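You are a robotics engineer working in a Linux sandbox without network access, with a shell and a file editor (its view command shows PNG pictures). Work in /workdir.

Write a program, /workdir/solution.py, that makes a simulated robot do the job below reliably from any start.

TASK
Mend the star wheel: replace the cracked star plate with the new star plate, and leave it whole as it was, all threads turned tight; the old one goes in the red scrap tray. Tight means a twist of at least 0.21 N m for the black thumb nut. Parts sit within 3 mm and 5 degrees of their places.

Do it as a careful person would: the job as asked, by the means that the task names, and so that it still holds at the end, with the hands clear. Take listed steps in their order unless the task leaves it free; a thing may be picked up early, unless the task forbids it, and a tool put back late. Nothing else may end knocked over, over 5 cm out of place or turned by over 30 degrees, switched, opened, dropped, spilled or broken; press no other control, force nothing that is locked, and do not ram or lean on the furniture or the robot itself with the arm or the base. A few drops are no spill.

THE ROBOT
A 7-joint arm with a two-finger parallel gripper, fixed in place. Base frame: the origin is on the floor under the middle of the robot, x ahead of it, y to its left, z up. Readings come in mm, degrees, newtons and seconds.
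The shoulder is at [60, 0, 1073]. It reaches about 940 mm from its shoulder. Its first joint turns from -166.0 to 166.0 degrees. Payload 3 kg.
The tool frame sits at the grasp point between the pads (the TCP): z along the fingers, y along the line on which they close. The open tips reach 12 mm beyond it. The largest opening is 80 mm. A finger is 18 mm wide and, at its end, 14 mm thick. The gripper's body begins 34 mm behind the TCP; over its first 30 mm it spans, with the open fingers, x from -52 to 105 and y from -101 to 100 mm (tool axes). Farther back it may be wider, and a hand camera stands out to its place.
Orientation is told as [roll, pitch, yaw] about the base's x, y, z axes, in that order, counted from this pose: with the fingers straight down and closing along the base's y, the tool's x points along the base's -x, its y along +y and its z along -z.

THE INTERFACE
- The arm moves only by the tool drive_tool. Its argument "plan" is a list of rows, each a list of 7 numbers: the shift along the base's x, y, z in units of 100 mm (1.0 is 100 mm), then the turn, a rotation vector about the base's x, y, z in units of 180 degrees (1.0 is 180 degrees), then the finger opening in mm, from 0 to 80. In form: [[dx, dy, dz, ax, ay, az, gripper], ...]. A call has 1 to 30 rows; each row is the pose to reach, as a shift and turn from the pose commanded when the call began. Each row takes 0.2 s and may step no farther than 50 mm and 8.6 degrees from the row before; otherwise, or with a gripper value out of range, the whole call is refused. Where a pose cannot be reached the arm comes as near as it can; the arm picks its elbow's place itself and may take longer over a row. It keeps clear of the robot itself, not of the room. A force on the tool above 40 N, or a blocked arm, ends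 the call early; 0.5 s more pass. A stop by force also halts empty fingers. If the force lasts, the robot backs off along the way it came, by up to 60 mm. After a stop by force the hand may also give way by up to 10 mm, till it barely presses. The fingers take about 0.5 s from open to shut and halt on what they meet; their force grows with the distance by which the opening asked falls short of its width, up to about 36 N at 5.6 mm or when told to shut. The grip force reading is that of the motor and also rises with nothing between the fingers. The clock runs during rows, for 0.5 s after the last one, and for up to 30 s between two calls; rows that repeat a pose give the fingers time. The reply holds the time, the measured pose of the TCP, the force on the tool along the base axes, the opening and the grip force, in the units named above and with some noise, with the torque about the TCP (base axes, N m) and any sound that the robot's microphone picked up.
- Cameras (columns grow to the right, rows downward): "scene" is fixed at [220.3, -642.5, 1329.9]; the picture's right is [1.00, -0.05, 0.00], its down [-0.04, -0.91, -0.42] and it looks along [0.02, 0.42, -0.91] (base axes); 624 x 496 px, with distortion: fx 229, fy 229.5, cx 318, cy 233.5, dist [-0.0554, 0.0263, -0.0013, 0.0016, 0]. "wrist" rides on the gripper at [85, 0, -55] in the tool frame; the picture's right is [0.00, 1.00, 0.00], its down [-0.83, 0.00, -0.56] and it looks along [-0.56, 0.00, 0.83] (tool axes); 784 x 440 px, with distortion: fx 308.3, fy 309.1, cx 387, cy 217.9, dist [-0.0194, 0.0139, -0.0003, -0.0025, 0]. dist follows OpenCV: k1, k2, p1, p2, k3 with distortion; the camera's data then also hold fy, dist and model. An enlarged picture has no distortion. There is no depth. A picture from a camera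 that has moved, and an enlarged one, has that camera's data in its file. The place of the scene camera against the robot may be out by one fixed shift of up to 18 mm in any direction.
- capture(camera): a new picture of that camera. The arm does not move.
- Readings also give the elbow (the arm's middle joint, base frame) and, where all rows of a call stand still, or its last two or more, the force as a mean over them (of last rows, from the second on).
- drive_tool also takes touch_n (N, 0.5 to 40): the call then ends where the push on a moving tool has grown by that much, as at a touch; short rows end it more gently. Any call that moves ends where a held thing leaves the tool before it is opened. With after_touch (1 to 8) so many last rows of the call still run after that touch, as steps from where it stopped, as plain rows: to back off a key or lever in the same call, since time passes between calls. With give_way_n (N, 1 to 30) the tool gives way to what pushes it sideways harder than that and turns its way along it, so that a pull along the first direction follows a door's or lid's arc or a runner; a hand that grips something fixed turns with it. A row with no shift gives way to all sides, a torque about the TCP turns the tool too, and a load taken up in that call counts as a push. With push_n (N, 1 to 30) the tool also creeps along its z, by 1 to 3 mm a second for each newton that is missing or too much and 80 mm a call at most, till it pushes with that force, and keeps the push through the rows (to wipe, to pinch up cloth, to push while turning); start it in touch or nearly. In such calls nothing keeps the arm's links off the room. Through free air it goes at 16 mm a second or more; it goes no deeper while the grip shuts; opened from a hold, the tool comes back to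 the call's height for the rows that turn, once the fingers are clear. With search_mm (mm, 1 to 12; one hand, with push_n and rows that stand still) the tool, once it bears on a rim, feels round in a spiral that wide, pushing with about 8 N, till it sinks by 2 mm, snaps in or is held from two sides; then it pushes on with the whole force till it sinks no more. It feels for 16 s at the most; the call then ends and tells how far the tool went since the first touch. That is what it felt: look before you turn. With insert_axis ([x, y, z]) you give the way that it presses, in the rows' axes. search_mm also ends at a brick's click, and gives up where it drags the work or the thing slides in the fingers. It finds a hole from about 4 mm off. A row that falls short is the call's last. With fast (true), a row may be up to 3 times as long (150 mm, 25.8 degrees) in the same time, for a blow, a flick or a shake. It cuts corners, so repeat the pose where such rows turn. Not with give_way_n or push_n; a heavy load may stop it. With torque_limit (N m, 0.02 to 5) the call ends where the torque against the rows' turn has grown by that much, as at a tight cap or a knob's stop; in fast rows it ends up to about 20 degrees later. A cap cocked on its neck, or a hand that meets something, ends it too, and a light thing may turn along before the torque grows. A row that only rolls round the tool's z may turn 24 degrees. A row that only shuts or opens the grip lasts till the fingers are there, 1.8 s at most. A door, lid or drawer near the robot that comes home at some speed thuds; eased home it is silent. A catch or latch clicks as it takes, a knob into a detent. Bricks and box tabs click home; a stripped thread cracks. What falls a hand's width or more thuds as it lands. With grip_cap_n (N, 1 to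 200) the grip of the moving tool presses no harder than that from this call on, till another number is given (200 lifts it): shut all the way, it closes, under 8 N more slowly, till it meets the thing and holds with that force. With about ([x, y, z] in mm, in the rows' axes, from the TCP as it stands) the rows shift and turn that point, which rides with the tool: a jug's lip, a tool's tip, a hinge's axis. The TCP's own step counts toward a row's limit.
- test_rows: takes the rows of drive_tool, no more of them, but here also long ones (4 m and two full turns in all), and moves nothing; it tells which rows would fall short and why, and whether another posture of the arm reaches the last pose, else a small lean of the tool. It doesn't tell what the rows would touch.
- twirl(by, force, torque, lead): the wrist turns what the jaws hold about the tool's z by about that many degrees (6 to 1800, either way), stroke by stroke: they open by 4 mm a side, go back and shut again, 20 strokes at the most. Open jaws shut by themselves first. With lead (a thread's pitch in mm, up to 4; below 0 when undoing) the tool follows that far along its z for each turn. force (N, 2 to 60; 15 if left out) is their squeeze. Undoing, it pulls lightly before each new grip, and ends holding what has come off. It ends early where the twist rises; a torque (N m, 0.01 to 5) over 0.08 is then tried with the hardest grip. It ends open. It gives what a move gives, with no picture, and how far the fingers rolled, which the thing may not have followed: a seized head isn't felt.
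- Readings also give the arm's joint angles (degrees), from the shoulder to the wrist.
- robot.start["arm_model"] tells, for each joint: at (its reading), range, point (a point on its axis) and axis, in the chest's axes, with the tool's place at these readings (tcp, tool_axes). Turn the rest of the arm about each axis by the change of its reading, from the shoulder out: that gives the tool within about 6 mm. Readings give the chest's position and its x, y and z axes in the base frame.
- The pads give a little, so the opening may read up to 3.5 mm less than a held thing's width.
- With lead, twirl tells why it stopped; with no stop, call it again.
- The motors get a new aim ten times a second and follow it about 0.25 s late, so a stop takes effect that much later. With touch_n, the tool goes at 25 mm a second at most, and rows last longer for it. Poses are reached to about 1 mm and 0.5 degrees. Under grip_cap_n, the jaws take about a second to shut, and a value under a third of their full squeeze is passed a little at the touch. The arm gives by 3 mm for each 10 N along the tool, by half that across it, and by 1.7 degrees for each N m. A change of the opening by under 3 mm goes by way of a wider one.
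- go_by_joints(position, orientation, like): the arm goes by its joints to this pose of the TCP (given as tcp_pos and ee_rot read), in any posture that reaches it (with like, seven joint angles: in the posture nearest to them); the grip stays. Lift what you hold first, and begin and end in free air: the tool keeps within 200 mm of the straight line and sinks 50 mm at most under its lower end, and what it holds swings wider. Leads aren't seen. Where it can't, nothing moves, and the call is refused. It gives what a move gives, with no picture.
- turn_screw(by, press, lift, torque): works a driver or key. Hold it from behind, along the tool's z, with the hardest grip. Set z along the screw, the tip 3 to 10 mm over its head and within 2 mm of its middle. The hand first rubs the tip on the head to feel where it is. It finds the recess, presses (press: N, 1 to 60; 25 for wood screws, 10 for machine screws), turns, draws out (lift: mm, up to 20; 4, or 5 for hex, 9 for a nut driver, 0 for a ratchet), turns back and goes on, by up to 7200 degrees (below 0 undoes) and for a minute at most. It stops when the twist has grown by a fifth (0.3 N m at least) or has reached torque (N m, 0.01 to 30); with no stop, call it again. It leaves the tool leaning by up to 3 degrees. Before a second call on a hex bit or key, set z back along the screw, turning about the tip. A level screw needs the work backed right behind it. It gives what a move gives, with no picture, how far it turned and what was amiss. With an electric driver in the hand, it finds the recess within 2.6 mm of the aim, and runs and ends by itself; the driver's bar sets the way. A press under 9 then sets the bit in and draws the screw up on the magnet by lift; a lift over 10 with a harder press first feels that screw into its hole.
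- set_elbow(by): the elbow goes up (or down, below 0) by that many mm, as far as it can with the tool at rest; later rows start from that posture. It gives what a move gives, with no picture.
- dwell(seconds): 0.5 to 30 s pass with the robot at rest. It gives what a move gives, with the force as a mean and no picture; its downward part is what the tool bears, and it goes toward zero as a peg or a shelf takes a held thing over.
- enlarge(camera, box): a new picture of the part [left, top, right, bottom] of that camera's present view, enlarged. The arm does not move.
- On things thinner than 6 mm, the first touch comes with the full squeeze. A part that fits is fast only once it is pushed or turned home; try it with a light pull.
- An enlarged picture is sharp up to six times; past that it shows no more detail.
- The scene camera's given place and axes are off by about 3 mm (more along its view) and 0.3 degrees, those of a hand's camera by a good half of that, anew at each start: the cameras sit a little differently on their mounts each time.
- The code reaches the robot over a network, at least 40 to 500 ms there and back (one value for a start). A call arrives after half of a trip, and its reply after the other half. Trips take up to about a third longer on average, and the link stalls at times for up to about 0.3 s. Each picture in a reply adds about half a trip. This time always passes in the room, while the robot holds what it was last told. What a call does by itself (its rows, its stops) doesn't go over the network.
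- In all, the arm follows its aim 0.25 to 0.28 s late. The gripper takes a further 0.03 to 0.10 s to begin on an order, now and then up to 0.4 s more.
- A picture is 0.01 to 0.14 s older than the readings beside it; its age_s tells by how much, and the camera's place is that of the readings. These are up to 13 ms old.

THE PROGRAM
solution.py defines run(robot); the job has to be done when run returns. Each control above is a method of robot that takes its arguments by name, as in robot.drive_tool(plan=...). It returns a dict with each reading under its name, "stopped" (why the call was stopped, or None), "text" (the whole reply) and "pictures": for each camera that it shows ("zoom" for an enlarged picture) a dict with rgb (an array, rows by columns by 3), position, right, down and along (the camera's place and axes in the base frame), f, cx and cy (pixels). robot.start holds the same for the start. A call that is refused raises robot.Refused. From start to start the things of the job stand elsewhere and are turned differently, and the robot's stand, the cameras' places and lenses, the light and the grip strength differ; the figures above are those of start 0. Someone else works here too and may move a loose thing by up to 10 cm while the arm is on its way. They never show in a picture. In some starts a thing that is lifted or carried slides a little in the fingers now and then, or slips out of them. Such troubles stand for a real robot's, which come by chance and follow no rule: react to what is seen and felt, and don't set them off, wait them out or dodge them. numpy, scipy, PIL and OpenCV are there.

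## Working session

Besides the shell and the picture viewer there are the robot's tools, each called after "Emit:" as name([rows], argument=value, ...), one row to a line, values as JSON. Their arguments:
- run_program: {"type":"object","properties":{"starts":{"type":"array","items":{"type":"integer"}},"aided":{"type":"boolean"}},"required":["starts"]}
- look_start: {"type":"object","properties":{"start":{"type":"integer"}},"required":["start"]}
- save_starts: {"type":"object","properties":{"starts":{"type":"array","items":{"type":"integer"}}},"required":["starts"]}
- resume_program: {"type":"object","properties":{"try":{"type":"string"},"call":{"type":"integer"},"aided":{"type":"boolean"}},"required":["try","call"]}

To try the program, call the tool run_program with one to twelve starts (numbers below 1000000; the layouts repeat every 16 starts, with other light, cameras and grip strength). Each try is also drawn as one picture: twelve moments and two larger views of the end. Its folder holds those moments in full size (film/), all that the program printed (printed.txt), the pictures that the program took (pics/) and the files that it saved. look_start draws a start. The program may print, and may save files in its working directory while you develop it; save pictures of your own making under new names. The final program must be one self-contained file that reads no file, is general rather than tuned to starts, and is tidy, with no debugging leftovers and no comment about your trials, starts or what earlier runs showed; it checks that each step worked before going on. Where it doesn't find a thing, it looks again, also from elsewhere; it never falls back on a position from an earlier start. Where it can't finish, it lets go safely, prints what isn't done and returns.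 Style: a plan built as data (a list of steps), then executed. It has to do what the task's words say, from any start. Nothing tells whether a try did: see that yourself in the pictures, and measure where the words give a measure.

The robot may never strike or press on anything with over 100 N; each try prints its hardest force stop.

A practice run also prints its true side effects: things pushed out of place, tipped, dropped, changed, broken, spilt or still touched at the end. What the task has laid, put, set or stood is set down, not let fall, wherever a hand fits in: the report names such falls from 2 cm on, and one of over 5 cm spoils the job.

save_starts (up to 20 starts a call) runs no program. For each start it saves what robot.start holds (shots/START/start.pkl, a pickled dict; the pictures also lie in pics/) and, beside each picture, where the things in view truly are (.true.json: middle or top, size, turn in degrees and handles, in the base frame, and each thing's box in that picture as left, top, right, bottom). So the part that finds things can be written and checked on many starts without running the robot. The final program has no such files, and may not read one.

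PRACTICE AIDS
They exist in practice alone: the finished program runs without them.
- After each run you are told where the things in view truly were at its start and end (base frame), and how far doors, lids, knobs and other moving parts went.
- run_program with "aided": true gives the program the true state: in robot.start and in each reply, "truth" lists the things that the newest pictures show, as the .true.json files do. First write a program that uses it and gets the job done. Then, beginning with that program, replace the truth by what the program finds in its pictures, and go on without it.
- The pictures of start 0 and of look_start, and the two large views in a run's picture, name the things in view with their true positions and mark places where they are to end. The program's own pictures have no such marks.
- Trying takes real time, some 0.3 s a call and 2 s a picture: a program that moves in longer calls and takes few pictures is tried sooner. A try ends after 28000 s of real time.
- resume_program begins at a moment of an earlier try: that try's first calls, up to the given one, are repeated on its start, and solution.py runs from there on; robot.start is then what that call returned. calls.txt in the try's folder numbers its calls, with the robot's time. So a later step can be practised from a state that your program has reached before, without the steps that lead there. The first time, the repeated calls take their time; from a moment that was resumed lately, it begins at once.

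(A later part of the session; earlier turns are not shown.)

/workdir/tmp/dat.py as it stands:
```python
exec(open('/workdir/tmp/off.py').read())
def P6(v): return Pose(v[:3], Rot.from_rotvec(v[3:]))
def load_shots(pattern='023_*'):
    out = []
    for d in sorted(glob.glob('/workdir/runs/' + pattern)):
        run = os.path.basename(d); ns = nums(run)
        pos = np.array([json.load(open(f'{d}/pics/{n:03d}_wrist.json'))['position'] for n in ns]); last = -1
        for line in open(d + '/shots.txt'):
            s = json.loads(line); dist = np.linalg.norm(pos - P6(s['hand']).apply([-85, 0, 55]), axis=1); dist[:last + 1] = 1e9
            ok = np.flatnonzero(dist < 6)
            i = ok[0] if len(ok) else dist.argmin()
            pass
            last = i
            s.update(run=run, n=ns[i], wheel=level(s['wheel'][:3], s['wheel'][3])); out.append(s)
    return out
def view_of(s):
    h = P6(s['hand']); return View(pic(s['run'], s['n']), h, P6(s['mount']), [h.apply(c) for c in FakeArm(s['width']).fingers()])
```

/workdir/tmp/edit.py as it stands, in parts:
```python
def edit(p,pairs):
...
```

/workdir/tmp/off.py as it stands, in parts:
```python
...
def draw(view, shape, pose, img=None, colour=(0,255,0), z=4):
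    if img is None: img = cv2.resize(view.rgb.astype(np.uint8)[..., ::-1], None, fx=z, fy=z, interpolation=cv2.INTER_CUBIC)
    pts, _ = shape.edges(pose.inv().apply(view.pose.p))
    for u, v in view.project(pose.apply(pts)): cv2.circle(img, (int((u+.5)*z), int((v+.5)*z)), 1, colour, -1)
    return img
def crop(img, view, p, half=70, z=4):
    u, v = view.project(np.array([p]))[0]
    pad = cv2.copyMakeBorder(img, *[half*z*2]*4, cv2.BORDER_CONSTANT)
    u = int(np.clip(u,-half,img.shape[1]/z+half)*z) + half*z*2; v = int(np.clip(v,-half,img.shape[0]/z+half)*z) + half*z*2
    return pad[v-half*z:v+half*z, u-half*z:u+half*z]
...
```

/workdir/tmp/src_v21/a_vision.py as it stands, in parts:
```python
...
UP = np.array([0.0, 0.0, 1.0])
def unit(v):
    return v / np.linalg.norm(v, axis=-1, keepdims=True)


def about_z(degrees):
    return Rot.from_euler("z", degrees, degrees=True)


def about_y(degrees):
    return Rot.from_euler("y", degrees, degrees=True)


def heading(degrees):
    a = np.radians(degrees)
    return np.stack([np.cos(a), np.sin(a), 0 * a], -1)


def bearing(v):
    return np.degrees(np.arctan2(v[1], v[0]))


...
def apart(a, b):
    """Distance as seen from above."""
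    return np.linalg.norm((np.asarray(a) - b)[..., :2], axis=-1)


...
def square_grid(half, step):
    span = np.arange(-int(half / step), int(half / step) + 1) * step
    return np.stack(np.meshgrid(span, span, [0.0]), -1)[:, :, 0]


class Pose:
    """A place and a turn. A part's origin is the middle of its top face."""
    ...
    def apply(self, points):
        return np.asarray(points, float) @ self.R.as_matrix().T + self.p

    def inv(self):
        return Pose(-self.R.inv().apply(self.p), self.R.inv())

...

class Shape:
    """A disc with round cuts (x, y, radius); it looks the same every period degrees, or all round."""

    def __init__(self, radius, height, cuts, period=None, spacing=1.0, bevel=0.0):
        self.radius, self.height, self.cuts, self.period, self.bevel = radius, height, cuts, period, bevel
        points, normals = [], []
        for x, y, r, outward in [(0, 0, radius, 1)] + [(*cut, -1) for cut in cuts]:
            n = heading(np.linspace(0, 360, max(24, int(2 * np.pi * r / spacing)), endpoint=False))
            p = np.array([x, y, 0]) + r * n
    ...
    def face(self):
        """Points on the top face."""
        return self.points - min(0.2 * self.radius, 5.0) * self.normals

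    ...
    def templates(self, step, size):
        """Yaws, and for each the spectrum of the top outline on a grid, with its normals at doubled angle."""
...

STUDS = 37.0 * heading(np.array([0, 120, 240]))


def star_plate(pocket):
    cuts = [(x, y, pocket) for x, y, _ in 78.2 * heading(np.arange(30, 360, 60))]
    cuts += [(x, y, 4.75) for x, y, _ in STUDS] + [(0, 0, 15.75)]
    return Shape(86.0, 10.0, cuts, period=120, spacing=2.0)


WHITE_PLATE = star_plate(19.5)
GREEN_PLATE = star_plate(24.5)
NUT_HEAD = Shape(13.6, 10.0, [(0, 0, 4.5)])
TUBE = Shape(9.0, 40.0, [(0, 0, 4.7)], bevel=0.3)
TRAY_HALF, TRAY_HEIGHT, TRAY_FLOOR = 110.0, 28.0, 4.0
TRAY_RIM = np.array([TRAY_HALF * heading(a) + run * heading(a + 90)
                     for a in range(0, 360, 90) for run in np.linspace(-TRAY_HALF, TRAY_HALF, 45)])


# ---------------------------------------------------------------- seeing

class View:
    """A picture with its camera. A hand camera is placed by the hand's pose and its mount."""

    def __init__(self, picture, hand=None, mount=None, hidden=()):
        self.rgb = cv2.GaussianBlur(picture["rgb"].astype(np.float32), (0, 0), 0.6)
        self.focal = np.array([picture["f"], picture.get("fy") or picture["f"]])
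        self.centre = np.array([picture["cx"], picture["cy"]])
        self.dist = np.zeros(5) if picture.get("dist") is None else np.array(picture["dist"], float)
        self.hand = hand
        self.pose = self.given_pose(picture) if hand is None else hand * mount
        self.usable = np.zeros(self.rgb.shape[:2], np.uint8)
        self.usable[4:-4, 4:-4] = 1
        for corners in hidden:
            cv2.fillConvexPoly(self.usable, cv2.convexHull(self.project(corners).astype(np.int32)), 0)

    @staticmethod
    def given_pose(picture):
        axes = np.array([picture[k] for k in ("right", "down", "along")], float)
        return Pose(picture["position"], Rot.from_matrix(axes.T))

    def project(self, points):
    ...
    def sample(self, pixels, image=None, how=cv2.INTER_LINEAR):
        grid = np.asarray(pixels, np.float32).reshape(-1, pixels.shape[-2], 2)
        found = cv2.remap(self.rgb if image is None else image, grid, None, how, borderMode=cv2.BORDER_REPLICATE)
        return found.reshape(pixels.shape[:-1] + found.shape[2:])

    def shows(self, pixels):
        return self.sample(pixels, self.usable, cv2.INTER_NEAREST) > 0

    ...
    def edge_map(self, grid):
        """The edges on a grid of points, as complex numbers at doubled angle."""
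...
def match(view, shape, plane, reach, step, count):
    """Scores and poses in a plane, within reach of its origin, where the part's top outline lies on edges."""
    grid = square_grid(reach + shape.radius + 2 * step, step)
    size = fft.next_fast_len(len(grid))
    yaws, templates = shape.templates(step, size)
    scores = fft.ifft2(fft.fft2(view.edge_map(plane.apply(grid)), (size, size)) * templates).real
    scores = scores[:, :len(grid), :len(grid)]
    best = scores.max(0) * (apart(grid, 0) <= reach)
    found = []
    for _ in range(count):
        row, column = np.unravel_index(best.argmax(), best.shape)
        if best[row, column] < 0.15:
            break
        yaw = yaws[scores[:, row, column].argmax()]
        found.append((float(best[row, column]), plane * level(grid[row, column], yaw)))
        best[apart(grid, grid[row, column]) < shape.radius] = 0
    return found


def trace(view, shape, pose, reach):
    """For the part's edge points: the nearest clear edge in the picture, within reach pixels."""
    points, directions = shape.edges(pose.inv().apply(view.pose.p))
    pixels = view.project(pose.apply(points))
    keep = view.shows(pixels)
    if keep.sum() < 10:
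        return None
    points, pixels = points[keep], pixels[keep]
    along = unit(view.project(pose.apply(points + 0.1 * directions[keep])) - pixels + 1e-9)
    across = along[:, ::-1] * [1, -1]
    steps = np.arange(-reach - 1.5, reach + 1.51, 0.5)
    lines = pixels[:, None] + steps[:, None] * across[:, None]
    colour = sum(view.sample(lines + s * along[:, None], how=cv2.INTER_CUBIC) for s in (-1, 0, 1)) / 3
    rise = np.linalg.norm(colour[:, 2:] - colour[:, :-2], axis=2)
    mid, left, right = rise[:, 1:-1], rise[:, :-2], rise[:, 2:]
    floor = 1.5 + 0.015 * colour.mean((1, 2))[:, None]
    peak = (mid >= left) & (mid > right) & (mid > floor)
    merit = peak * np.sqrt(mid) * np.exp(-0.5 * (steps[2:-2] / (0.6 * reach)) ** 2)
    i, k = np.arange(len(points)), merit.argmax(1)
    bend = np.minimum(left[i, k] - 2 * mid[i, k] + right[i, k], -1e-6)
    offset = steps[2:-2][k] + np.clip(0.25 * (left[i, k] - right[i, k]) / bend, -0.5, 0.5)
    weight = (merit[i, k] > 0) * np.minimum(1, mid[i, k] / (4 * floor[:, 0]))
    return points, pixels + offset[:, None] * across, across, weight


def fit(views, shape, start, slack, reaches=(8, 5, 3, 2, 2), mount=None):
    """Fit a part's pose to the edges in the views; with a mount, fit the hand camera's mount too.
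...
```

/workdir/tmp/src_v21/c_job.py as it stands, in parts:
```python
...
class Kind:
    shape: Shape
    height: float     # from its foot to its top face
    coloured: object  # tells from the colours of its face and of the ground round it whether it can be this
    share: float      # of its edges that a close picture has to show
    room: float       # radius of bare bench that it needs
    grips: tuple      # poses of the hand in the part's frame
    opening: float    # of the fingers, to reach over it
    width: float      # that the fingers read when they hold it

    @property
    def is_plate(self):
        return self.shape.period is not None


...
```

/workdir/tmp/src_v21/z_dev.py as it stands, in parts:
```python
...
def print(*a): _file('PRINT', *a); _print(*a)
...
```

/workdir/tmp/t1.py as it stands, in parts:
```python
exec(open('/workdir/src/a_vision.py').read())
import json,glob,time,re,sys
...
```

View /workdir/tmp/m1.png

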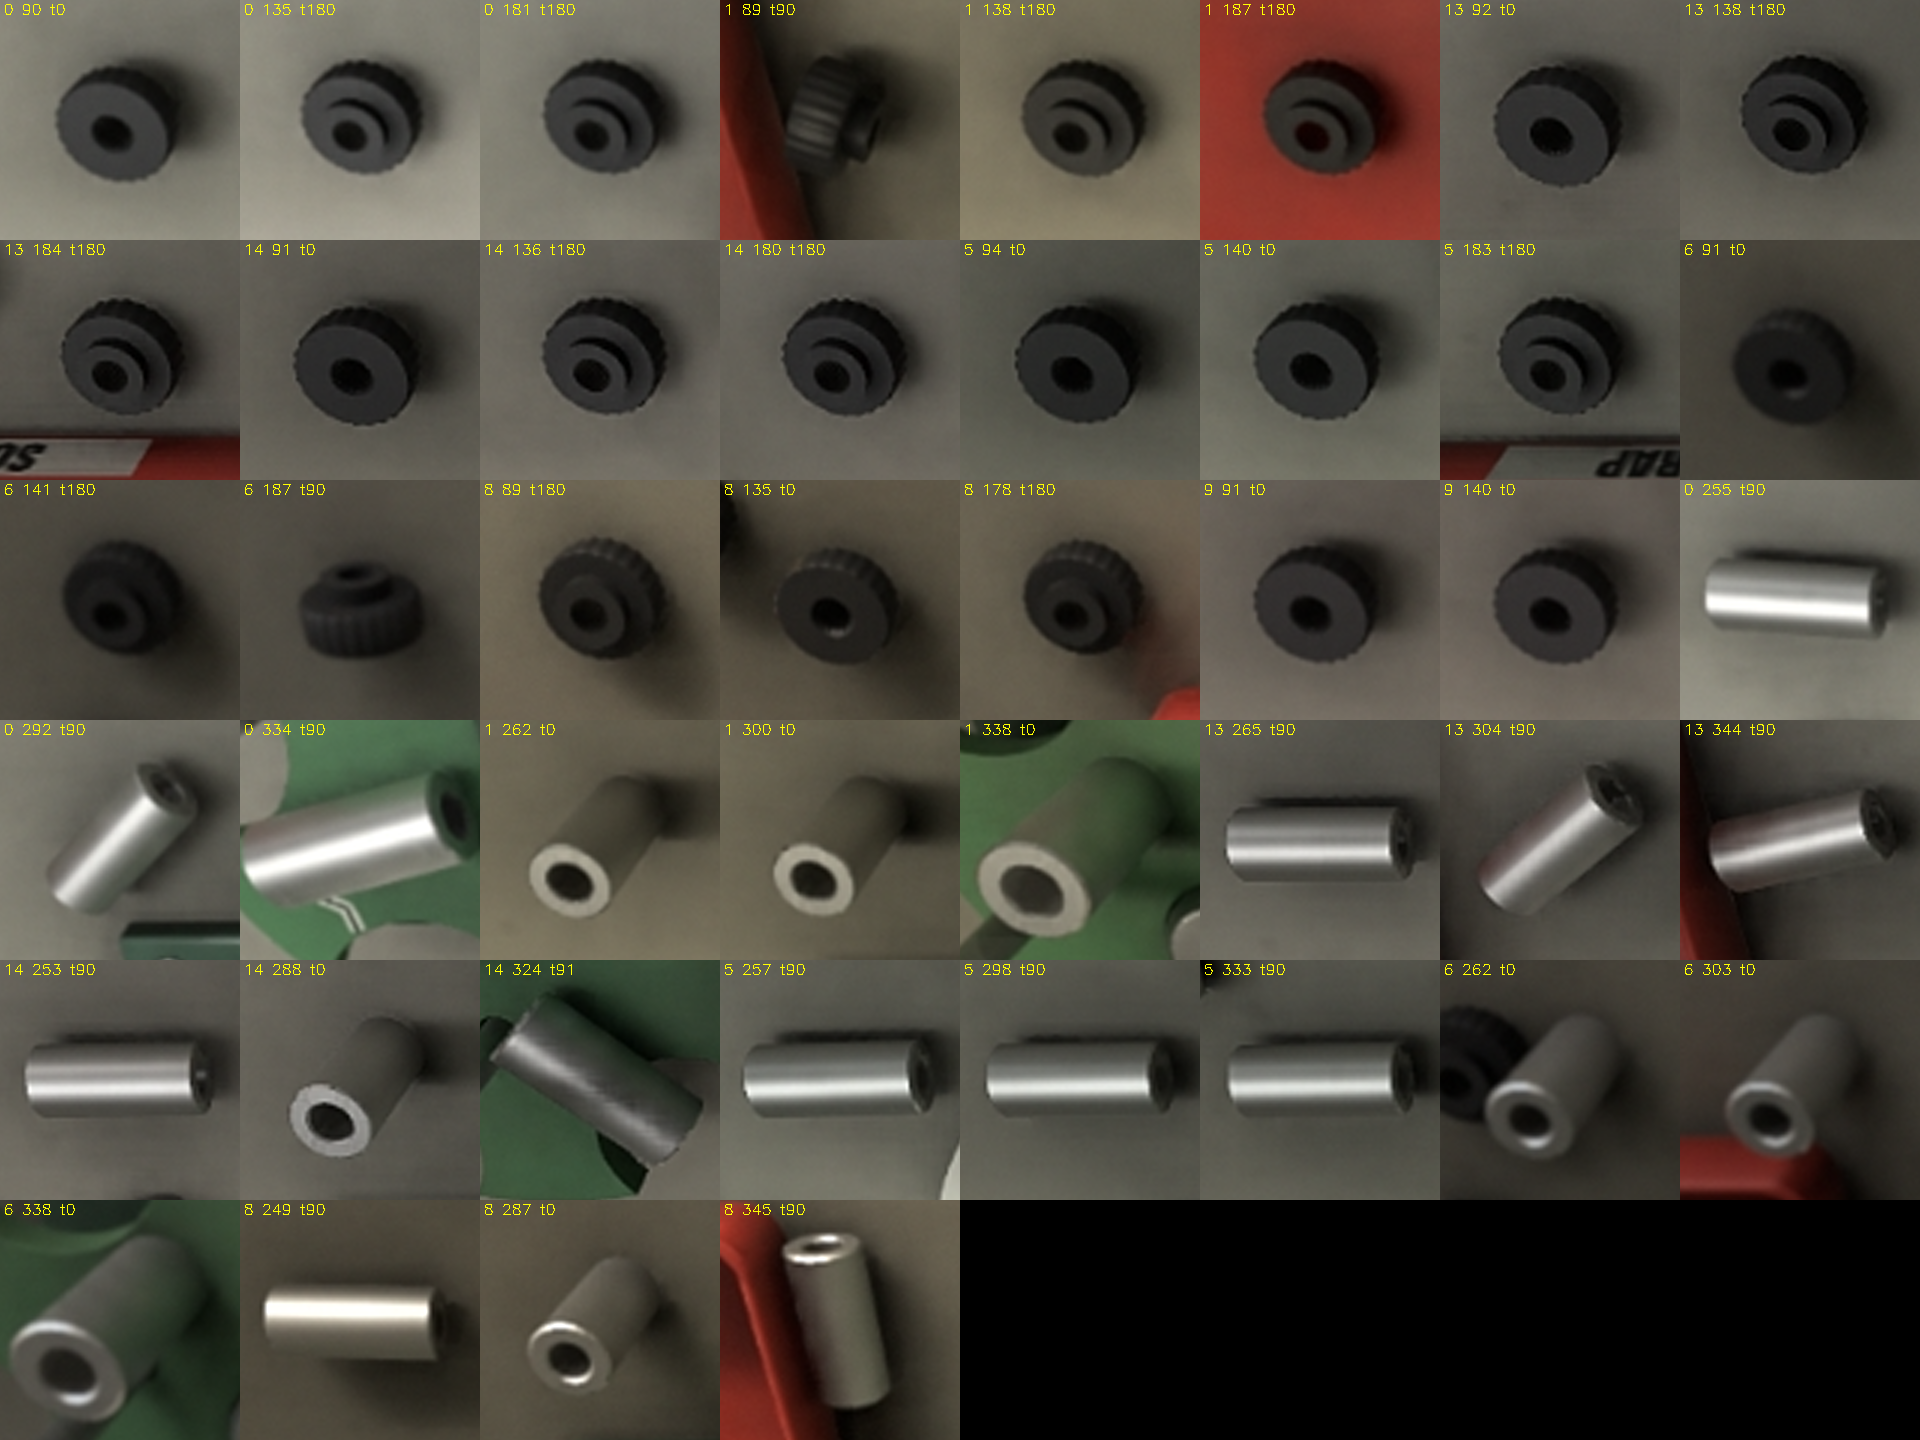

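```bash
cd /workdir && cat tmp/edit.py && cat > tmp/e1.py <<'EOF'
exec(open('/workdir/tmp/edit.py').read())
s = open('/workdir/src/a_vision.py').read()
a = s.index('class Shape:'); b = s.index('TRAY_HALF, TRAY_HEIGHT')
s = s[:a] + '''STUDS = 37.0 * heading(np.array([0, 120, 240]))


def circle(centre, radius, spacing):
    """Points on a level circle, and the ways from its centre to them."""
    outward = heading(np.linspace(0, 360, max(24, int(2 * np.pi * radius / spacing)), endpoint=False))
    return centre + radius * outward, outward


def stamp(points, normals, step, size):
    """The spectrum of an outline on a grid, with its normals at doubled angle."""
    cells, image = np.round(points / step).astype(int) % size, np.zeros((size, size), np.complex64)
    np.add.at(image, (cells[:, 1], cells[:, 0]), (normals[:, 0] + 1j * normals[:, 1]) ** 2 / len(normals))
    return fft.fft2(image).conj()


class StarPlate:
    """A disc with six pockets in its rim, three holes for the studs and one for the hub."""
    radius, height, period = 86.0, 10.0, 120

    def __init__(self, pocket):
        self.cuts = [(centre, pocket) for centre in 78.2 * heading(np.arange(30, 360, 60))]
        self.cuts += [(stud, 4.75) for stud in STUDS] + [(np.zeros(3), 15.75)]
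        rims = [(circle(0, self.radius, 2.0), 1)] + [(circle(*cut, 2.0), -1) for cut in self.cuts]
        points = np.vstack([points for (points, _), _ in rims])
        normals = np.vstack([sign * outward for (_, outward), sign in rims])
        real = self.solid(points - 0.5 * normals)
        self.points, self.normals = points[real], normals[real]
        self.face = self.points - 5 * self.normals

    def solid(self, p):
        return (apart(p, 0) < self.radius) & np.all([apart(p, centre) > radius for centre, radius in self.cuts], 0)

    def edges(self, eye):
        """Points and directions of the edges that an eye, given in the part's frame, sees from above."""
        along = np.cross(UP, self.normals)
        foot = self.points - self.height * UP
        sight = eye - foot
        shown = (unit(sight) * self.normals).sum(1) > 0.15
        shares = np.array([0.05, 0.15, 0.3, 0.65, 1.0])[:, None, None]
        shown &= ~self.solid(foot + shares * sight * self.height / np.maximum(sight[:, 2:], 1e-3)).any(0)
        return np.vstack([self.points, foot[shown]]), np.vstack([along, along[shown]])

    @lru_cache(maxsize=8)
    def stamps(self, step, size):
        """Yaws, and for each the stamp of the top outline."""
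        yaws = np.arange(0, self.period / 2, 5.0)
        return yaws, np.array([stamp(about_z(yaw).apply(self.points), about_z(yaw).apply(self.normals), step, size)
                               for yaw in yaws])


class Turned:
    """A bored stack of cylinders, each a radius with the depths of its ends under the top face."""
    period = 30

    def __init__(self, cylinders, bore, bevel):
        self.cylinders = cylinders
        self.radius, self.height = cylinders[0][0], cylinders[-1][2]
        rings = [(bore, 0), (bore, self.height), (self.radius - bevel, 0)]
        rings += [(radius, foot - bevel) for radius, _, foot in cylinders]
        circles = [circle(-depth * UP, radius, 1.0) for radius, depth in rings]
        self.points = np.vstack([points for points, _ in circles])
        self.along = np.cross(UP, np.vstack([outward for _, outward in circles]))
        self.face = circle(0, (bore + self.radius) / 2, 2.0)[0]

    def solid(self, p):
        return np.any([(apart(p, 0) < radius - 0.1) & (-p[..., 2] > top + 0.1) & (-p[..., 2] < foot - 0.1)
                       for radius, top, foot in self.cylinders], 0)

    def edges(self, eye):
        """Points and directions of the edges that an eye, given in the part's frame, sees."""
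        sides = np.reshape([radius * heading(bearing(eye) + side * np.degrees(np.arccos(radius / apart(eye, 0))))
                            - np.arange(top + 1, foot)[:, None] * UP for radius, top, foot in self.cylinders
                            for side in (-1, 1) if apart(eye, 0) > 1.5 * radius], (-1, 3)) if False else None
        points, along = [self.points], [self.along]
        for radius, top, foot in self.cylinders:
            for side in (-1, 1) if apart(eye, 0) > 1.5 * radius else ():
                angle = bearing(eye) + side * np.degrees(np.arccos(radius / apart(eye, 0)))
                points.append(radius * heading(angle) - np.arange(top + 1, foot)[:, None] * UP)
                along.append(np.tile(UP, (len(points[-1]), 1)))
        points, along = np.vstack(points), np.vstack(along)
        shown = ~self.solid(points + np.array([1, 2, 4, 8, 16])[:, None, None] * unit(eye - points)).any(0)
        return points[shown], along[shown]


WHITE_PLATE = StarPlate(19.5)
GREEN_PLATE = StarPlate(24.5)
THUMB_NUT = Turned([(13.6, 0, 10), (7.7, 10, 16)], bore=4.5, bevel=0.0)
TUBE = Turned([(9.0, 0, 40)], bore=4.7, bevel=0.3)
''' + s[b:]
a = s.index('        sides = np.reshape('); b = s.index('        points, along = [self.points]')
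s = s[:a] + s[b:]
s = s.replace("shape.templates(step, size)", "shape.stamps(step, size)").replace("yaws, templates =", "yaws, stamps =").replace("(size, size)) * templates)", "(size, size)) * stamps)")
s = s.replace("where the part's top outline lies on edges", "where a plate's top outline lies on edges")
s = s.replace('''def trace(view''', '''def sweep(views, shape, attitudes, centre, count, step=2.0):
    """Scores and poses in a box round centre where a turned part, in one of the attitudes, lies on edges."""
    grid, rises = square_grid(BOX[0] / 2 + 32, step), np.arange(3 - BOX[2] / 2, BOX[2] / 2, 6.0)
    size = fft.next_fast_len(len(grid))
    poses = [Pose(centre, R) * Pose(shape.height / 2 * UP) for R in attitudes]
    spectrum = 0
    for view in views:
        eye, stamps = view.pose.p, []
        for pose in poses:
            points, along = shape.edges(pose.inv().apply(eye))
            rays = pose.apply(np.array([points, points + 0.1 * along])) - eye
            flat, ahead = eye - centre + rays * (centre[2] - eye[2]) / rays[..., 2:]
            stamps.append(stamp(flat, np.cross(UP, unit(ahead - flat + 1e-9)), step, size))
        maps = np.array([view.edge_map(grid + centre + rise * UP) for rise in rises], np.complex64)
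        spectrum = spectrum + fft.fft2(maps, (size, size))[:, None] * np.array(stamps) / len(views)
    scores = fft.ifft2(spectrum).real[..., :len(grid), :len(grid)] * (np.abs(grid).max(2) <= BOX[0] / 2 + step)
    found = []
    for _ in range(count):
        rise, attitude, row, column = index = np.unravel_index(scores.argmax(), scores.shape)
        pose = poses[attitude]
        found.append((float(scores[index]), Pose(pose.p + grid[row, column] + rises[rise] * UP, pose.R)))
        scores[:, attitude][:, apart(grid, grid[row, column]) < shape.radius] = 0
    return found


def trace(view''')
s = s.replace("# ---------------------------------------------------------------- seeing\n", "# ---------------------------------------------------------------- seeing\n\nBOX = np.array([80.0, 80.0, 36.0])    # the space that one sweep searches\n\n")
open('/workdir/src/a_vision.py', 'w').write(s)
c = open('/workdir/src/c_job.py').read().replace('NUT_HEAD', 'THUMB_NUT').replace('shape: Shape', 'shape: object')
open('/workdir/src/c_job.py', 'w').write(c)
EOF
python3 tmp/e1.py && cat > tmp/o3.py <<'EOF'
exec(open('/workdir/tmp/dat.py').read())
import time, pickle
S = load_shots()
ATT = {'nut': [about_y(0), about_y(180)] + [about_z(a) * about_y(t) for t in (47, 90) for a in range(0, 360, 20)],
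       'spacer': [about_y(0)] + [about_z(a) * about_y(90) for a in range(0, 180, 15)]}
SH = {'nut': THUMB_NUT, 'spacer': TUBE}
def mid(sh, p): return p.apply([0, 0, -sh.height / 2])
groups = [S[i:i+3] for i in range(len(S) - 2) if [s['k'] for s in S[i:i+3]] == [0, 1, 2]]
def target(g):
    s = g[0]; key = s['tag'].split()[0]
    ts = [t for q in g for t in q['truth'] if key in t['name']]
    aim = s['wheel'].inv().apply(P6(s['hand']).p)
    return min(ts, key=lambda t: abs(s['wheel'].inv().apply(t['centre'])[1] - aim[1]) + .3 * abs(s['wheel'].inv().apply(t['centre'])[0] - aim[0] - 15)) if ts else None
if __name__ == '__main__':
  rng = np.random.default_rng(0)
  for g in groups:
    if 'over' in g[0]['tag']: continue
    t = target(g); key = g[0]['tag'].split()[0]; sh = SH[key]
    if t is None: continue
    views = [view_of(s) for s in g]; t0 = time.time()
    ms = sweep(views, sh, ATT[key], np.array(t['centre']) + rng.uniform(-1, 1, 3) * [20, 20, 12], 12); t1 = time.time()
    res = []
    for sc, p in ms:
        q, share, _ = fit(views, sh, p, [4, 4, 4, 4, 4, 8], (5, 3, 2, 2))
        res.append((share, sc, q))
    res.sort(key=lambda r: -r[0]); b = res[0]
    o = next((r for r in res if abs(r[2].tilt - b[2].tilt) > 30), None)
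    print(g[0]['run'][9:], g[0]['tag'], 'true tilt', t['tilt'], '| best %.2f sc %.2f (top %.2f) tilt %.0f' % (b[0], b[1], ms[0][0], b[2].tilt), 'err', (mid(sh, b[2]) - t['centre']).round(1), '| other', o and '%.2f sc %.2f tilt %.0f' % (o[0], o[1], o[2].tilt), 'time %.2f %.2f' % (t1 - t0, time.time() - t1), '<<<<' if abs(b[2].tilt - t['tilt']) > 15 else '')
EOF
python3 tmp/o3.py
```

```text
def edit(p,pairs):
    s=open(p).read()
    for a,b in pairs:
        if isinstance(a,tuple):
            assert s.count(a[0])==1,(s.count(a[0]),a[0]); i=s.index(a[0]); j=s.index(a[1],i); s=s[:i]+b+s[j:]
        else:
            assert s.count(a)==1,(s.count(a),a); s=s.replace(a,b)
    open(p,'w').write(s)
0 nut 1 true tilt 0 | best 0.96 sc 0.82 (top 0.82) tilt 2 err [-0.  -0.  -0.4] | other 0.69 sc 0.67 tilt 38 time 0.57 1.05 
0 nut 2 true tilt 180 | best 0.87 sc 0.76 (top 0.76) tilt 2 err [-0.3 -0.2 -5.3] | other 0.81 sc 0.64 tilt 179 time 0.47 0.69 <<<<
0 nut 3 true tilt 180 | best 0.87 sc 0.74 (top 0.75) tilt 2 err [ 0.1  0.  -5.8] | other 0.84 sc 0.75 tilt 178 time 0.27 0.67 <<<<
0 spacer 1 true tilt 90 | best 0.64 sc 0.33 (top 0.55) tilt 89 err [  8.1   1.4 -19.7] | other None time 0.10 0.82 
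0 spacer 2 true tilt 90 | best 0.63 sc 0.40 (top 0.51) tilt 92 err [ 32.9 -14.8   8.6] | other None time 0.27 1.46 
0 spacer 3 true tilt 90 | best 0.89 sc 0.62 (top 0.62) tilt 90 err [0.2 0.  0.2] | other None time 0.48 0.88 
1 nut 1 true tilt 90 | best 0.79 sc 0.49 (top 0.53) tilt 89 err [ 0.2 -0.2 -1. ] | other 0.61 sc 0.50 tilt 39 time 0.25 0.68 
1 nut 2 true tilt 180 | best 0.87 sc 0.80 (top 0.80) tilt 2 err [ 0.1  0.  -5.6] | other 0.85 sc 0.68 tilt 179 time 0.28 0.75 <<<<
1 nut 3 true tilt 180 | best 0.85 sc 0.80 (top 0.81) tilt 179 err [ 0.2  0.3 -0.3] | other 0.83 sc 0.81 tilt 2 time 0.33 0.64 
1 spacer 1 true tilt 0 | best 0.91 sc 0.52 (top 0.52) tilt 1 err [ 0.1  0.2 -0.6] | other 0.40 sc 0.24 tilt 95 time 0.08 0.50 
1 spacer 2 true tilt 0 | best 0.90 sc 0.58 (top 0.58) tilt 0 err [-0.5  0.4 -0.5] | other 0.61 sc 0.37 tilt 92 time 0.08 0.64 
1 spacer 3 true tilt 0 | best 0.83 sc 0.66 (top 0.66) tilt 0 err [-0.6  0.1 -0.6] | other 0.43 sc 0.35 tilt 98 time 0.08 0.67 
13 nut 1 true tilt 0 | best 0.96 sc 0.83 (top 0.83) tilt 2 err [ 0.1  0.1 -0.8] | other 0.71 sc 0.48 tilt 46 time 0.35 0.70 
13 nut 2 true tilt 180 | best 0.92 sc 0.69 (top 0.76) tilt 179 err [-0.5 -0.2  0.4] | other 0.89 sc 0.76 tilt 3 time 0.27 0.86 
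13 nut 3 true tilt 180 | best 0.95 sc 0.71 (top 0.73) tilt 179 err [-0.1 -0.3  0.7] | other 0.86 sc 0.72 tilt 3 time 0.44 0.90 
13 spacer 1 true tilt 90 | best 0.62 sc 0.32 (top 0.62) tilt 89 err [-12.2  -1.5   9.7] | other None time 0.12 0.69 
13 spacer 2 true tilt 90 | best 0.80 sc 0.51 (top 0.54) tilt 89 err [ 0.3 -0.2 -0.2] | other None time 0.11 0.61 
13 spacer 3 true tilt 90 | best 0.88 sc 0.51 (top 0.51) tilt 90 err [ 0.4  0.2 -1.5] | other None time 0.10 0.78 
14 nut 1 true tilt 0 | best 0.96 sc 0.83 (top 0.83) tilt 2 err [-0.1  0.2 -0.2] | other 0.67 sc 0.65 tilt 38 time 0.60 0.54 
14 nut 2 true tilt 180 | best 0.89 sc 0.71 (top 0.72) tilt 179 err [0.2 0.3 0.4] | other 0.87 sc 0.72 tilt 2 time 0.23 0.68 
14 nut 3 true tilt 180 | best 0.92 sc 0.73 (top 0.75) tilt 180 err [0.3 0.3 0.4] | other 0.88 sc 0.75 tilt 2 time 0.24 0.54 
14 spacer 1 true tilt 90 | best 0.68 sc 0.36 (top 0.56) tilt 92 err [ 4.7 -4.3 -9.9] | other None time 0.09 0.61 
14 spacer 2 true tilt 0 | best 0.88 sc 0.64 (top 0.64) tilt 1 err [ 0.3 -0.1  0.1] | other 0.50 sc 0.42 tilt 96 time 0.10 0.51 
14 spacer 3 true tilt 91 | best 0.83 sc 0.44 (top 0.44) tilt 90 err [-0.3 -0.3 -0.1] | other 0.43 sc 0.28 tilt 3 time 0.08 0.52 
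5 nut 1 true tilt 0 | best 0.94 sc 0.82 (top 0.82) tilt 2 err [ 0.2  0.1 -0.5] | other 0.67 sc 0.63 tilt 37 time 0.29 0.51 
5 nut 2 true tilt 0 | best 0.96 sc 0.80 (top 0.80) tilt 2 err [-0.6 -0.4 -0.7] | other 0.68 sc 0.67 tilt 178 time 0.22 0.51 
5 nut 3 true tilt 180 | best 0.90 sc 0.69 (top 0.75) tilt 180 err [ 0.4 -0.3  0.6] | other 0.87 sc 0.75 tilt 3 time 0.19 0.52 
5 spacer 1 true tilt 90 | best 0.57 sc 0.60 (top 0.60) tilt 89 err [-1.6 -2.  -2. ] | other None time 0.08 0.48 
5 spacer 2 true tilt 90 | best 0.63 sc 0.44 (top 0.58) tilt 89 err [-0.2 -0.1 -0.5] | other None time 0.08 0.48 
5 spacer 3 true tilt 90 | best 0.65 sc 0.42 (top 0.59) tilt 89 err [ -6.7 -49.7  -5. ] | other None time 0.08 0.48 
6 nut 1 true tilt 0 | best 0.85 sc 0.78 (top 0.78) tilt 6 err [ 0.5 -0.1 -0.3] | other 0.66 sc 0.67 tilt 38 time 0.27 0.54 
6 nut 2 true tilt 180 | best 0.83 sc 0.77 (top 0.83) tilt 4 err [47.2 27.6 -0. ] | other 0.80 sc 0.78 tilt 179 time 0.21 0.56 <<<<
6 nut 3 true tilt 90 | best 0.79 sc 0.57 (top 0.65) tilt 90 err [0.1 0.1 0.5] | other 0.57 sc 0.63 tilt 54 time 0.23 0.54 
6 spacer 1 true tilt 0 | best 0.81 sc 0.68 (top 0.68) tilt 1 err [-0.1 -0.3  1. ] | other 0.46 sc 0.36 tilt 89 time 0.08 0.45 
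6 spacer 2 true tilt 0 | best 0.81 sc 0.66 (top 0.66) tilt 1 err [-0.  -0.1  0.4] | other 0.52 sc 0.39 tilt 92 time 0.08 0.54 
6 spacer 3 true tilt 0 | best 0.56 sc 0.66 (top 0.66) tilt 0 err [-0.6 -0.5 -2.9] | other 0.35 sc 0.29 tilt 90 time 0.08 0.48 
8 nut 1 true tilt 180 | best 0.84 sc 0.78 (top 0.82) tilt 178 err [0.4 0.  0.8] | other 0.81 sc 0.82 tilt 4 time 0.28 0.56 
8 nut 2 true tilt 0 | best 0.86 sc 0.69 (top 0.69) tilt 4 err [-0.8 -0.5  0.8] | other 0.67 sc 0.67 tilt 37 time 0.22 0.55 
8 nut 3 true tilt 180 | best 0.82 sc 0.86 (top 0.86) tilt 5 err [-0.4 -0.4 -4.3] | other 0.81 sc 0.83 tilt 179 time 0.29 0.59 <<<<
8 spacer 1 true tilt 90 | best 0.79 sc 0.62 (top 0.62) tilt 92 err [-0.  -0.6  1.1] | other None time 0.09 0.53 
8 spacer 2 true tilt 0 | best 0.92 sc 0.73 (top 0.73) tilt 1 err [-0.  -0.5  0.8] | other 0.45 sc 0.28 tilt 90 time 0.09 0.51 
8 spacer 3 true tilt 90 | best 0.71 sc 0.59 (top 0.59) tilt 87 err [-0.5 -0.7  1. ] | other None time 0.11 0.62 
9 nut 1 true tilt 0 | best 0.98 sc 0.81 (top 0.81) tilt 2 err [-0.8 -0.4  0.3] | other 0.69 sc 0.71 tilt 39 time 0.35 0.55 
9 nut 2 true tilt 0 | best 0.98 sc 0.81 (top 0.81) tilt 2 err [ 0.4  0.1 -0.2] | other 0.67 sc 0.69 tilt 178 time 0.28 0.50 
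```

```bash
cd /workdir && cat > tmp/o4.py <<'EOF'
__name__ = 'x'
exec(open('/workdir/tmp/o3.py').read())
rows = []
for g in groups:
    if 'over' in g[0]['tag'] or 'spacer' not in g[0]['tag']: continue
    t = target(g); sh = TUBE
    if t is None or t['tilt'] < 45: continue
    views = [view_of(s) for s in g]
    ms = sweep(views, sh, ATT['spacer'], np.array(t['centre']) + [7, 9, 4], 6)
    q, share, _ = fit(views, sh, ms[0][1], [3, 3, 3, 0, 0, 8], (4, 3, 2, 2))
    print(g[0]['run'][9:], g[0]['tag'], [(round(sc, 2), (mid(sh, p) - t['centre']).round().tolist()) for sc, p in ms[:2]], 'fit', round(share, 2), (mid(sh, q) - t['centre']).round(1))
    rows.append(np.hstack([crop(draw(v, sh, q), v, t['centre'], 40) for v in views]))
rows = rows[:12]
cv2.imwrite('tmp/m1.png', np.vstack([np.hstack(rows[i:i+2]) for i in range(0, len(rows) - 1, 2)]))
EOF
python3 tmp/o4.py
```

```text
0 spacer 1 [(0.58, [-5.0, 3.0, 1.0]), (0.5, [-3.0, 1.0, 1.0])] fit 0.51 [-3.6  4.  -0.9]
0 spacer 2 [(0.51, [-5.0, -1.0, 1.0]), (0.48, [39.0, -21.0, -5.0])] fit 0.51 [-4.8  0.  -0.3]
0 spacer 3 [(0.58, [1.0, 1.0, 1.0]), (0.45, [5.0, -1.0, -5.0])] fit 0.88 [0.2 0.  0.3]
13 spacer 1 [(0.61, [-1.0, -1.0, -5.0]), (0.49, [-1.0, -1.0, 1.0])] fit 0.58 [-0.7 -0.7 -3.7]
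13 spacer 2 [(0.56, [-1.0, 3.0, 1.0]), (0.49, [1.0, 3.0, -5.0])] fit 0.52 [-0.6  2.8  1.9]
13 spacer 3 [(0.57, [-1.0, -1.0, 1.0]), (0.43, [-3.0, -5.0, 7.0])] fit 0.88 [ 0.4  0.2 -1.4]
14 spacer 1 [(0.6, [-1.0, -1.0, -5.0]), (0.44, [-1.0, 1.0, 1.0])] fit 0.59 [-1.3  0.4 -4.1]
14 spacer 3 [(0.43, [-3.0, 3.0, -5.0]), (0.42, [-1.0, -1.0, 1.0])] fit 0.52 [-2.4  2.7 -4.7]
5 spacer 1 [(0.59, [-1.0, -1.0, -5.0]), (0.44, [-1.0, -1.0, 1.0])] fit 0.56 [-1.1 -1.3 -4.2]
5 spacer 2 [(0.6, [-3.0, -3.0, 1.0]), (0.45, [-1.0, -1.0, 1.0])] fit 0.47 [-1.9 -1.9 -1. ]
5 spacer 3 [(0.61, [-1.0, -1.0, -5.0]), (0.47, [-1.0, -1.0, 1.0])] fit 0.51 [-1.1 -1.1 -3.6]
8 spacer 1 [(0.57, [1.0, -1.0, 1.0]), (0.53, [11.0, 25.0, -11.0])] fit 0.79 [ 0.2 -0.3  0.2]
8 spacer 3 [(0.62, [-1.0, -1.0, 1.0]), (0.43, [-5.0, 3.0, 1.0])] fit 0.82 [ 0.  -0.2  1. ]
```

View /workdir/tmp/m1.png

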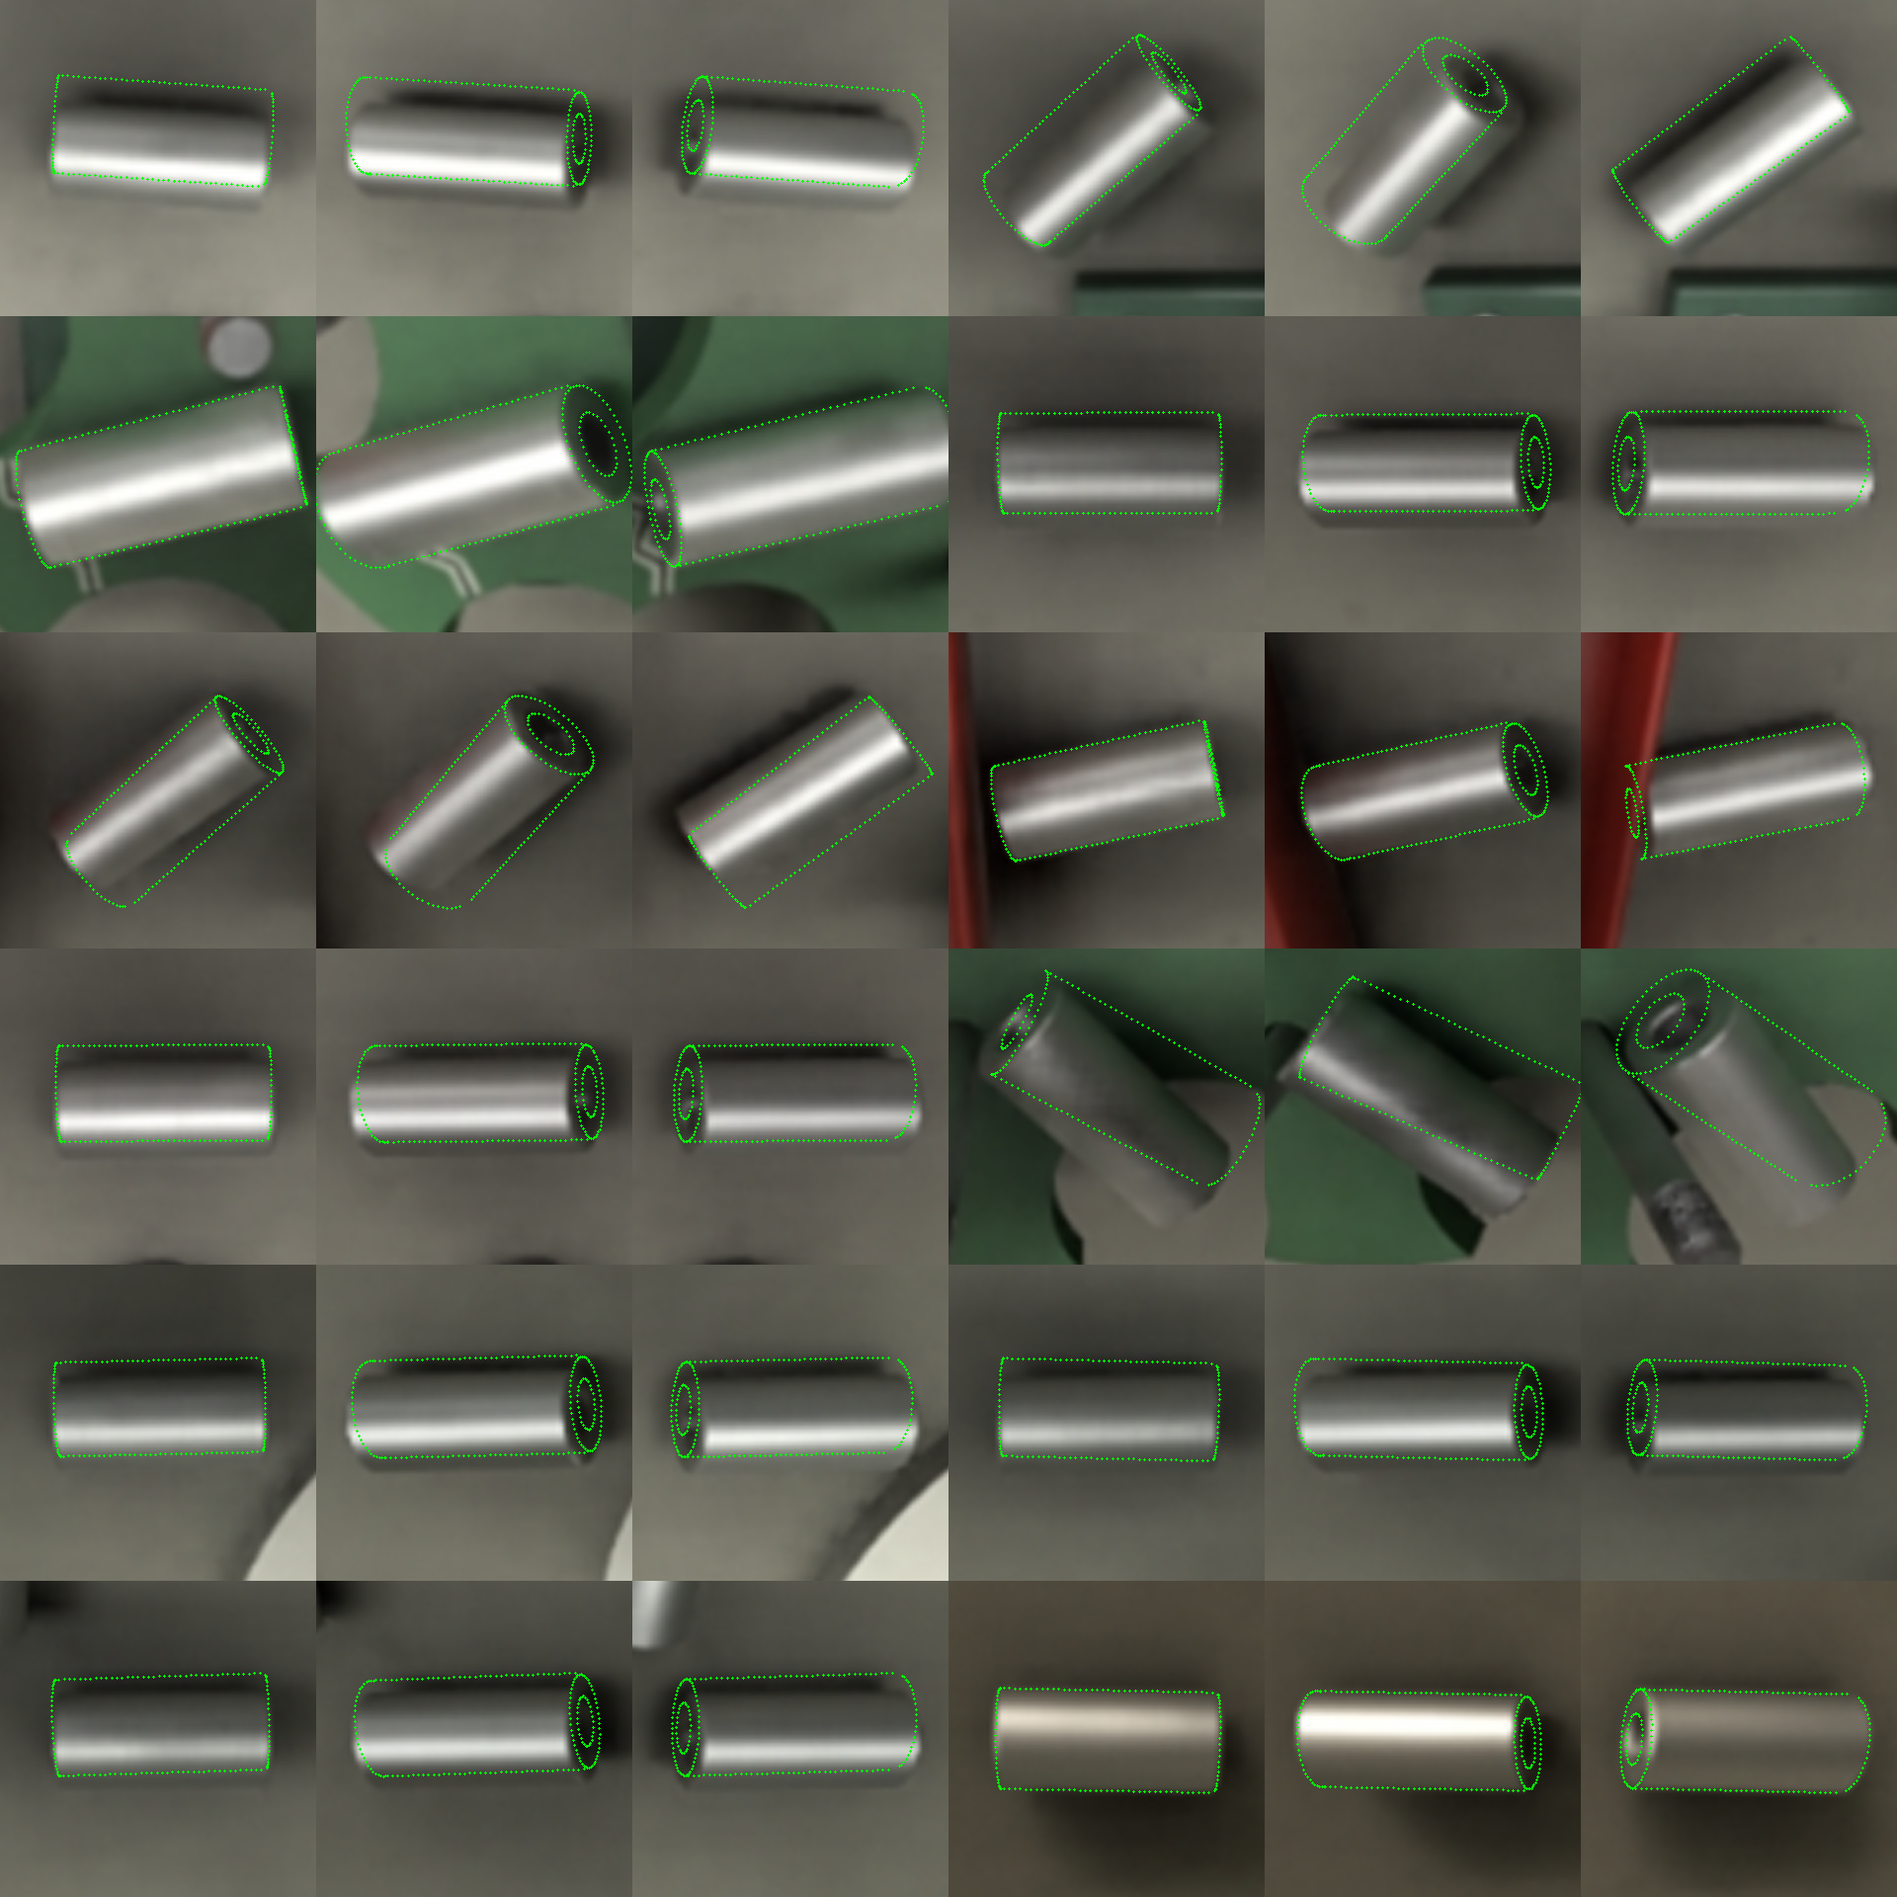

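```bash
cd /workdir && cat > tmp/o5.py <<'EOF'
__name__ = 'x'
exec(open('/workdir/tmp/o3.py').read())
def edge_map_sharp(sig, floor):
    def f(self, grid):
        pixels = self.project(grid)
        image = np.log(self.sample(pixels) + 12)
        if sig: image = image - cv2.GaussianBlur(image, (0, 0), sig)
        slope = (cv2.Sobel(image, cv2.CV_32F, 1, 0) + 1j * cv2.Sobel(image, cv2.CV_32F, 0, 1)) / 8
        shown = cv2.erode(self.shows(pixels).astype(np.uint8), np.ones((3, 3), np.uint8))
        return shown * (slope ** 2).mean(2) / ((np.abs(slope) ** 2).mean(2) + floor ** 2)
    return f
for g in groups:
    if 'over' in g[0]['tag'] or 'spacer' not in g[0]['tag']: continue
    t = target(g); sh = TUBE
    if t is None or t['tilt'] < 45: continue
    views = [view_of(s) for s in g]; c = np.array(t['centre'], float)
    best = max(((*fit(views, sh, Pose(c + [0,0,dz], about_z(a) * about_y(90)) * Pose(20 * UP), [1, 1, 1, 0, 0, 5], (2, 2))[:2], a) for a in range(0, 180, 6) for dz in (0,)), key=lambda r: r[1])
    out = f"{g[0]['run'][9:]} {g[0]['tag']} at truth {best[1]:.2f} {(mid(sh, best[0]) - c).round(1)} |"
    for step, sig, fl in [(1.0, 0, .02), (1.0, 1.5, .005), (1.5, 1.2, .006)]:
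        View.edge_map = edge_map_sharp(sig, fl)
        ms = sweep(views, sh, ATT['spacer'], c + [7, 9, 4], 1, step)
        out += f" {ms[0][0]:.2f} {(mid(sh, ms[0][1]) - c).round().astype(int).tolist()}"
    print(out)
EOF
python3 tmp/o5.py
```

```text
0 spacer 1 at truth 0.81 [-0.5  0.  -0.1] | 0.55 [-4, 2, 1] 0.55 [-1, 0, 1] 0.57 [0, 0, 1]
0 spacer 2 at truth 0.79 [-0.2  0.3  0.7] | 0.51 [-4, 0, 1] 0.62 [-1, 0, 1] 0.60 [0, 0, 1]
0 spacer 3 at truth 0.88 [0.2 0.  0.3] | 0.70 [0, 0, 1] 0.68 [0, 0, 1] 0.61 [0, 0, 1]
13 spacer 1 at truth 0.81 [ 0.5  0.5 -0.4] | 0.58 [-1, -1, -5] 0.61 [0, 0, 1] 0.56 [0, 0, 1]
13 spacer 2 at truth 0.81 [ 0.3 -0.2 -0.2] | 0.52 [-1, 3, 1] 0.51 [0, -3, 1] 0.51 [0, 0, 1]
13 spacer 3 at truth 0.88 [ 0.3  0.1 -1.2] | 0.62 [-1, -1, 1] 0.57 [-2, -3, 1] 0.59 [-2, -3, 1]
14 spacer 1 at truth 0.82 [-0.   0.3  0.1] | 0.58 [-2, 0, -5] 0.63 [0, 0, 1] 0.64 [-2, 0, 1]
14 spacer 3 at truth 0.82 [-0.3 -0.3 -0.1] | 0.49 [-1, 0, 1] 0.54 [0, 1, 1] 0.51 [0, 0, 1]
5 spacer 1 at truth 0.78 [ 0.1 -0.3 -0.1] | 0.58 [-1, -2, -5] 0.57 [-1, -2, 1] 0.57 [0, -2, 1]
5 spacer 2 at truth 0.80 [ 0.4  0.3 -0.4] | 0.56 [0, -1, -5] 0.57 [0, -1, 1] 0.60 [0, -2, 1]
5 spacer 3 at truth 0.90 [ 0.2  0.4 -0.8] | 0.59 [-1, -1, -5] 0.62 [-1, 0, 1] 0.62 [0, 0, 1]
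8 spacer 1 at truth 0.79 [ 0.1 -0.2  0.2] | 0.62 [0, -1, 1] 0.65 [-2, -2, 1] 0.64 [0, 0, 1]
8 spacer 3 at truth 0.82 [ 0.1 -0.2  1. ] | 0.70 [-1, 0, 1] 0.69 [0, 0, 1] 0.68 [0, 0, 1]
```

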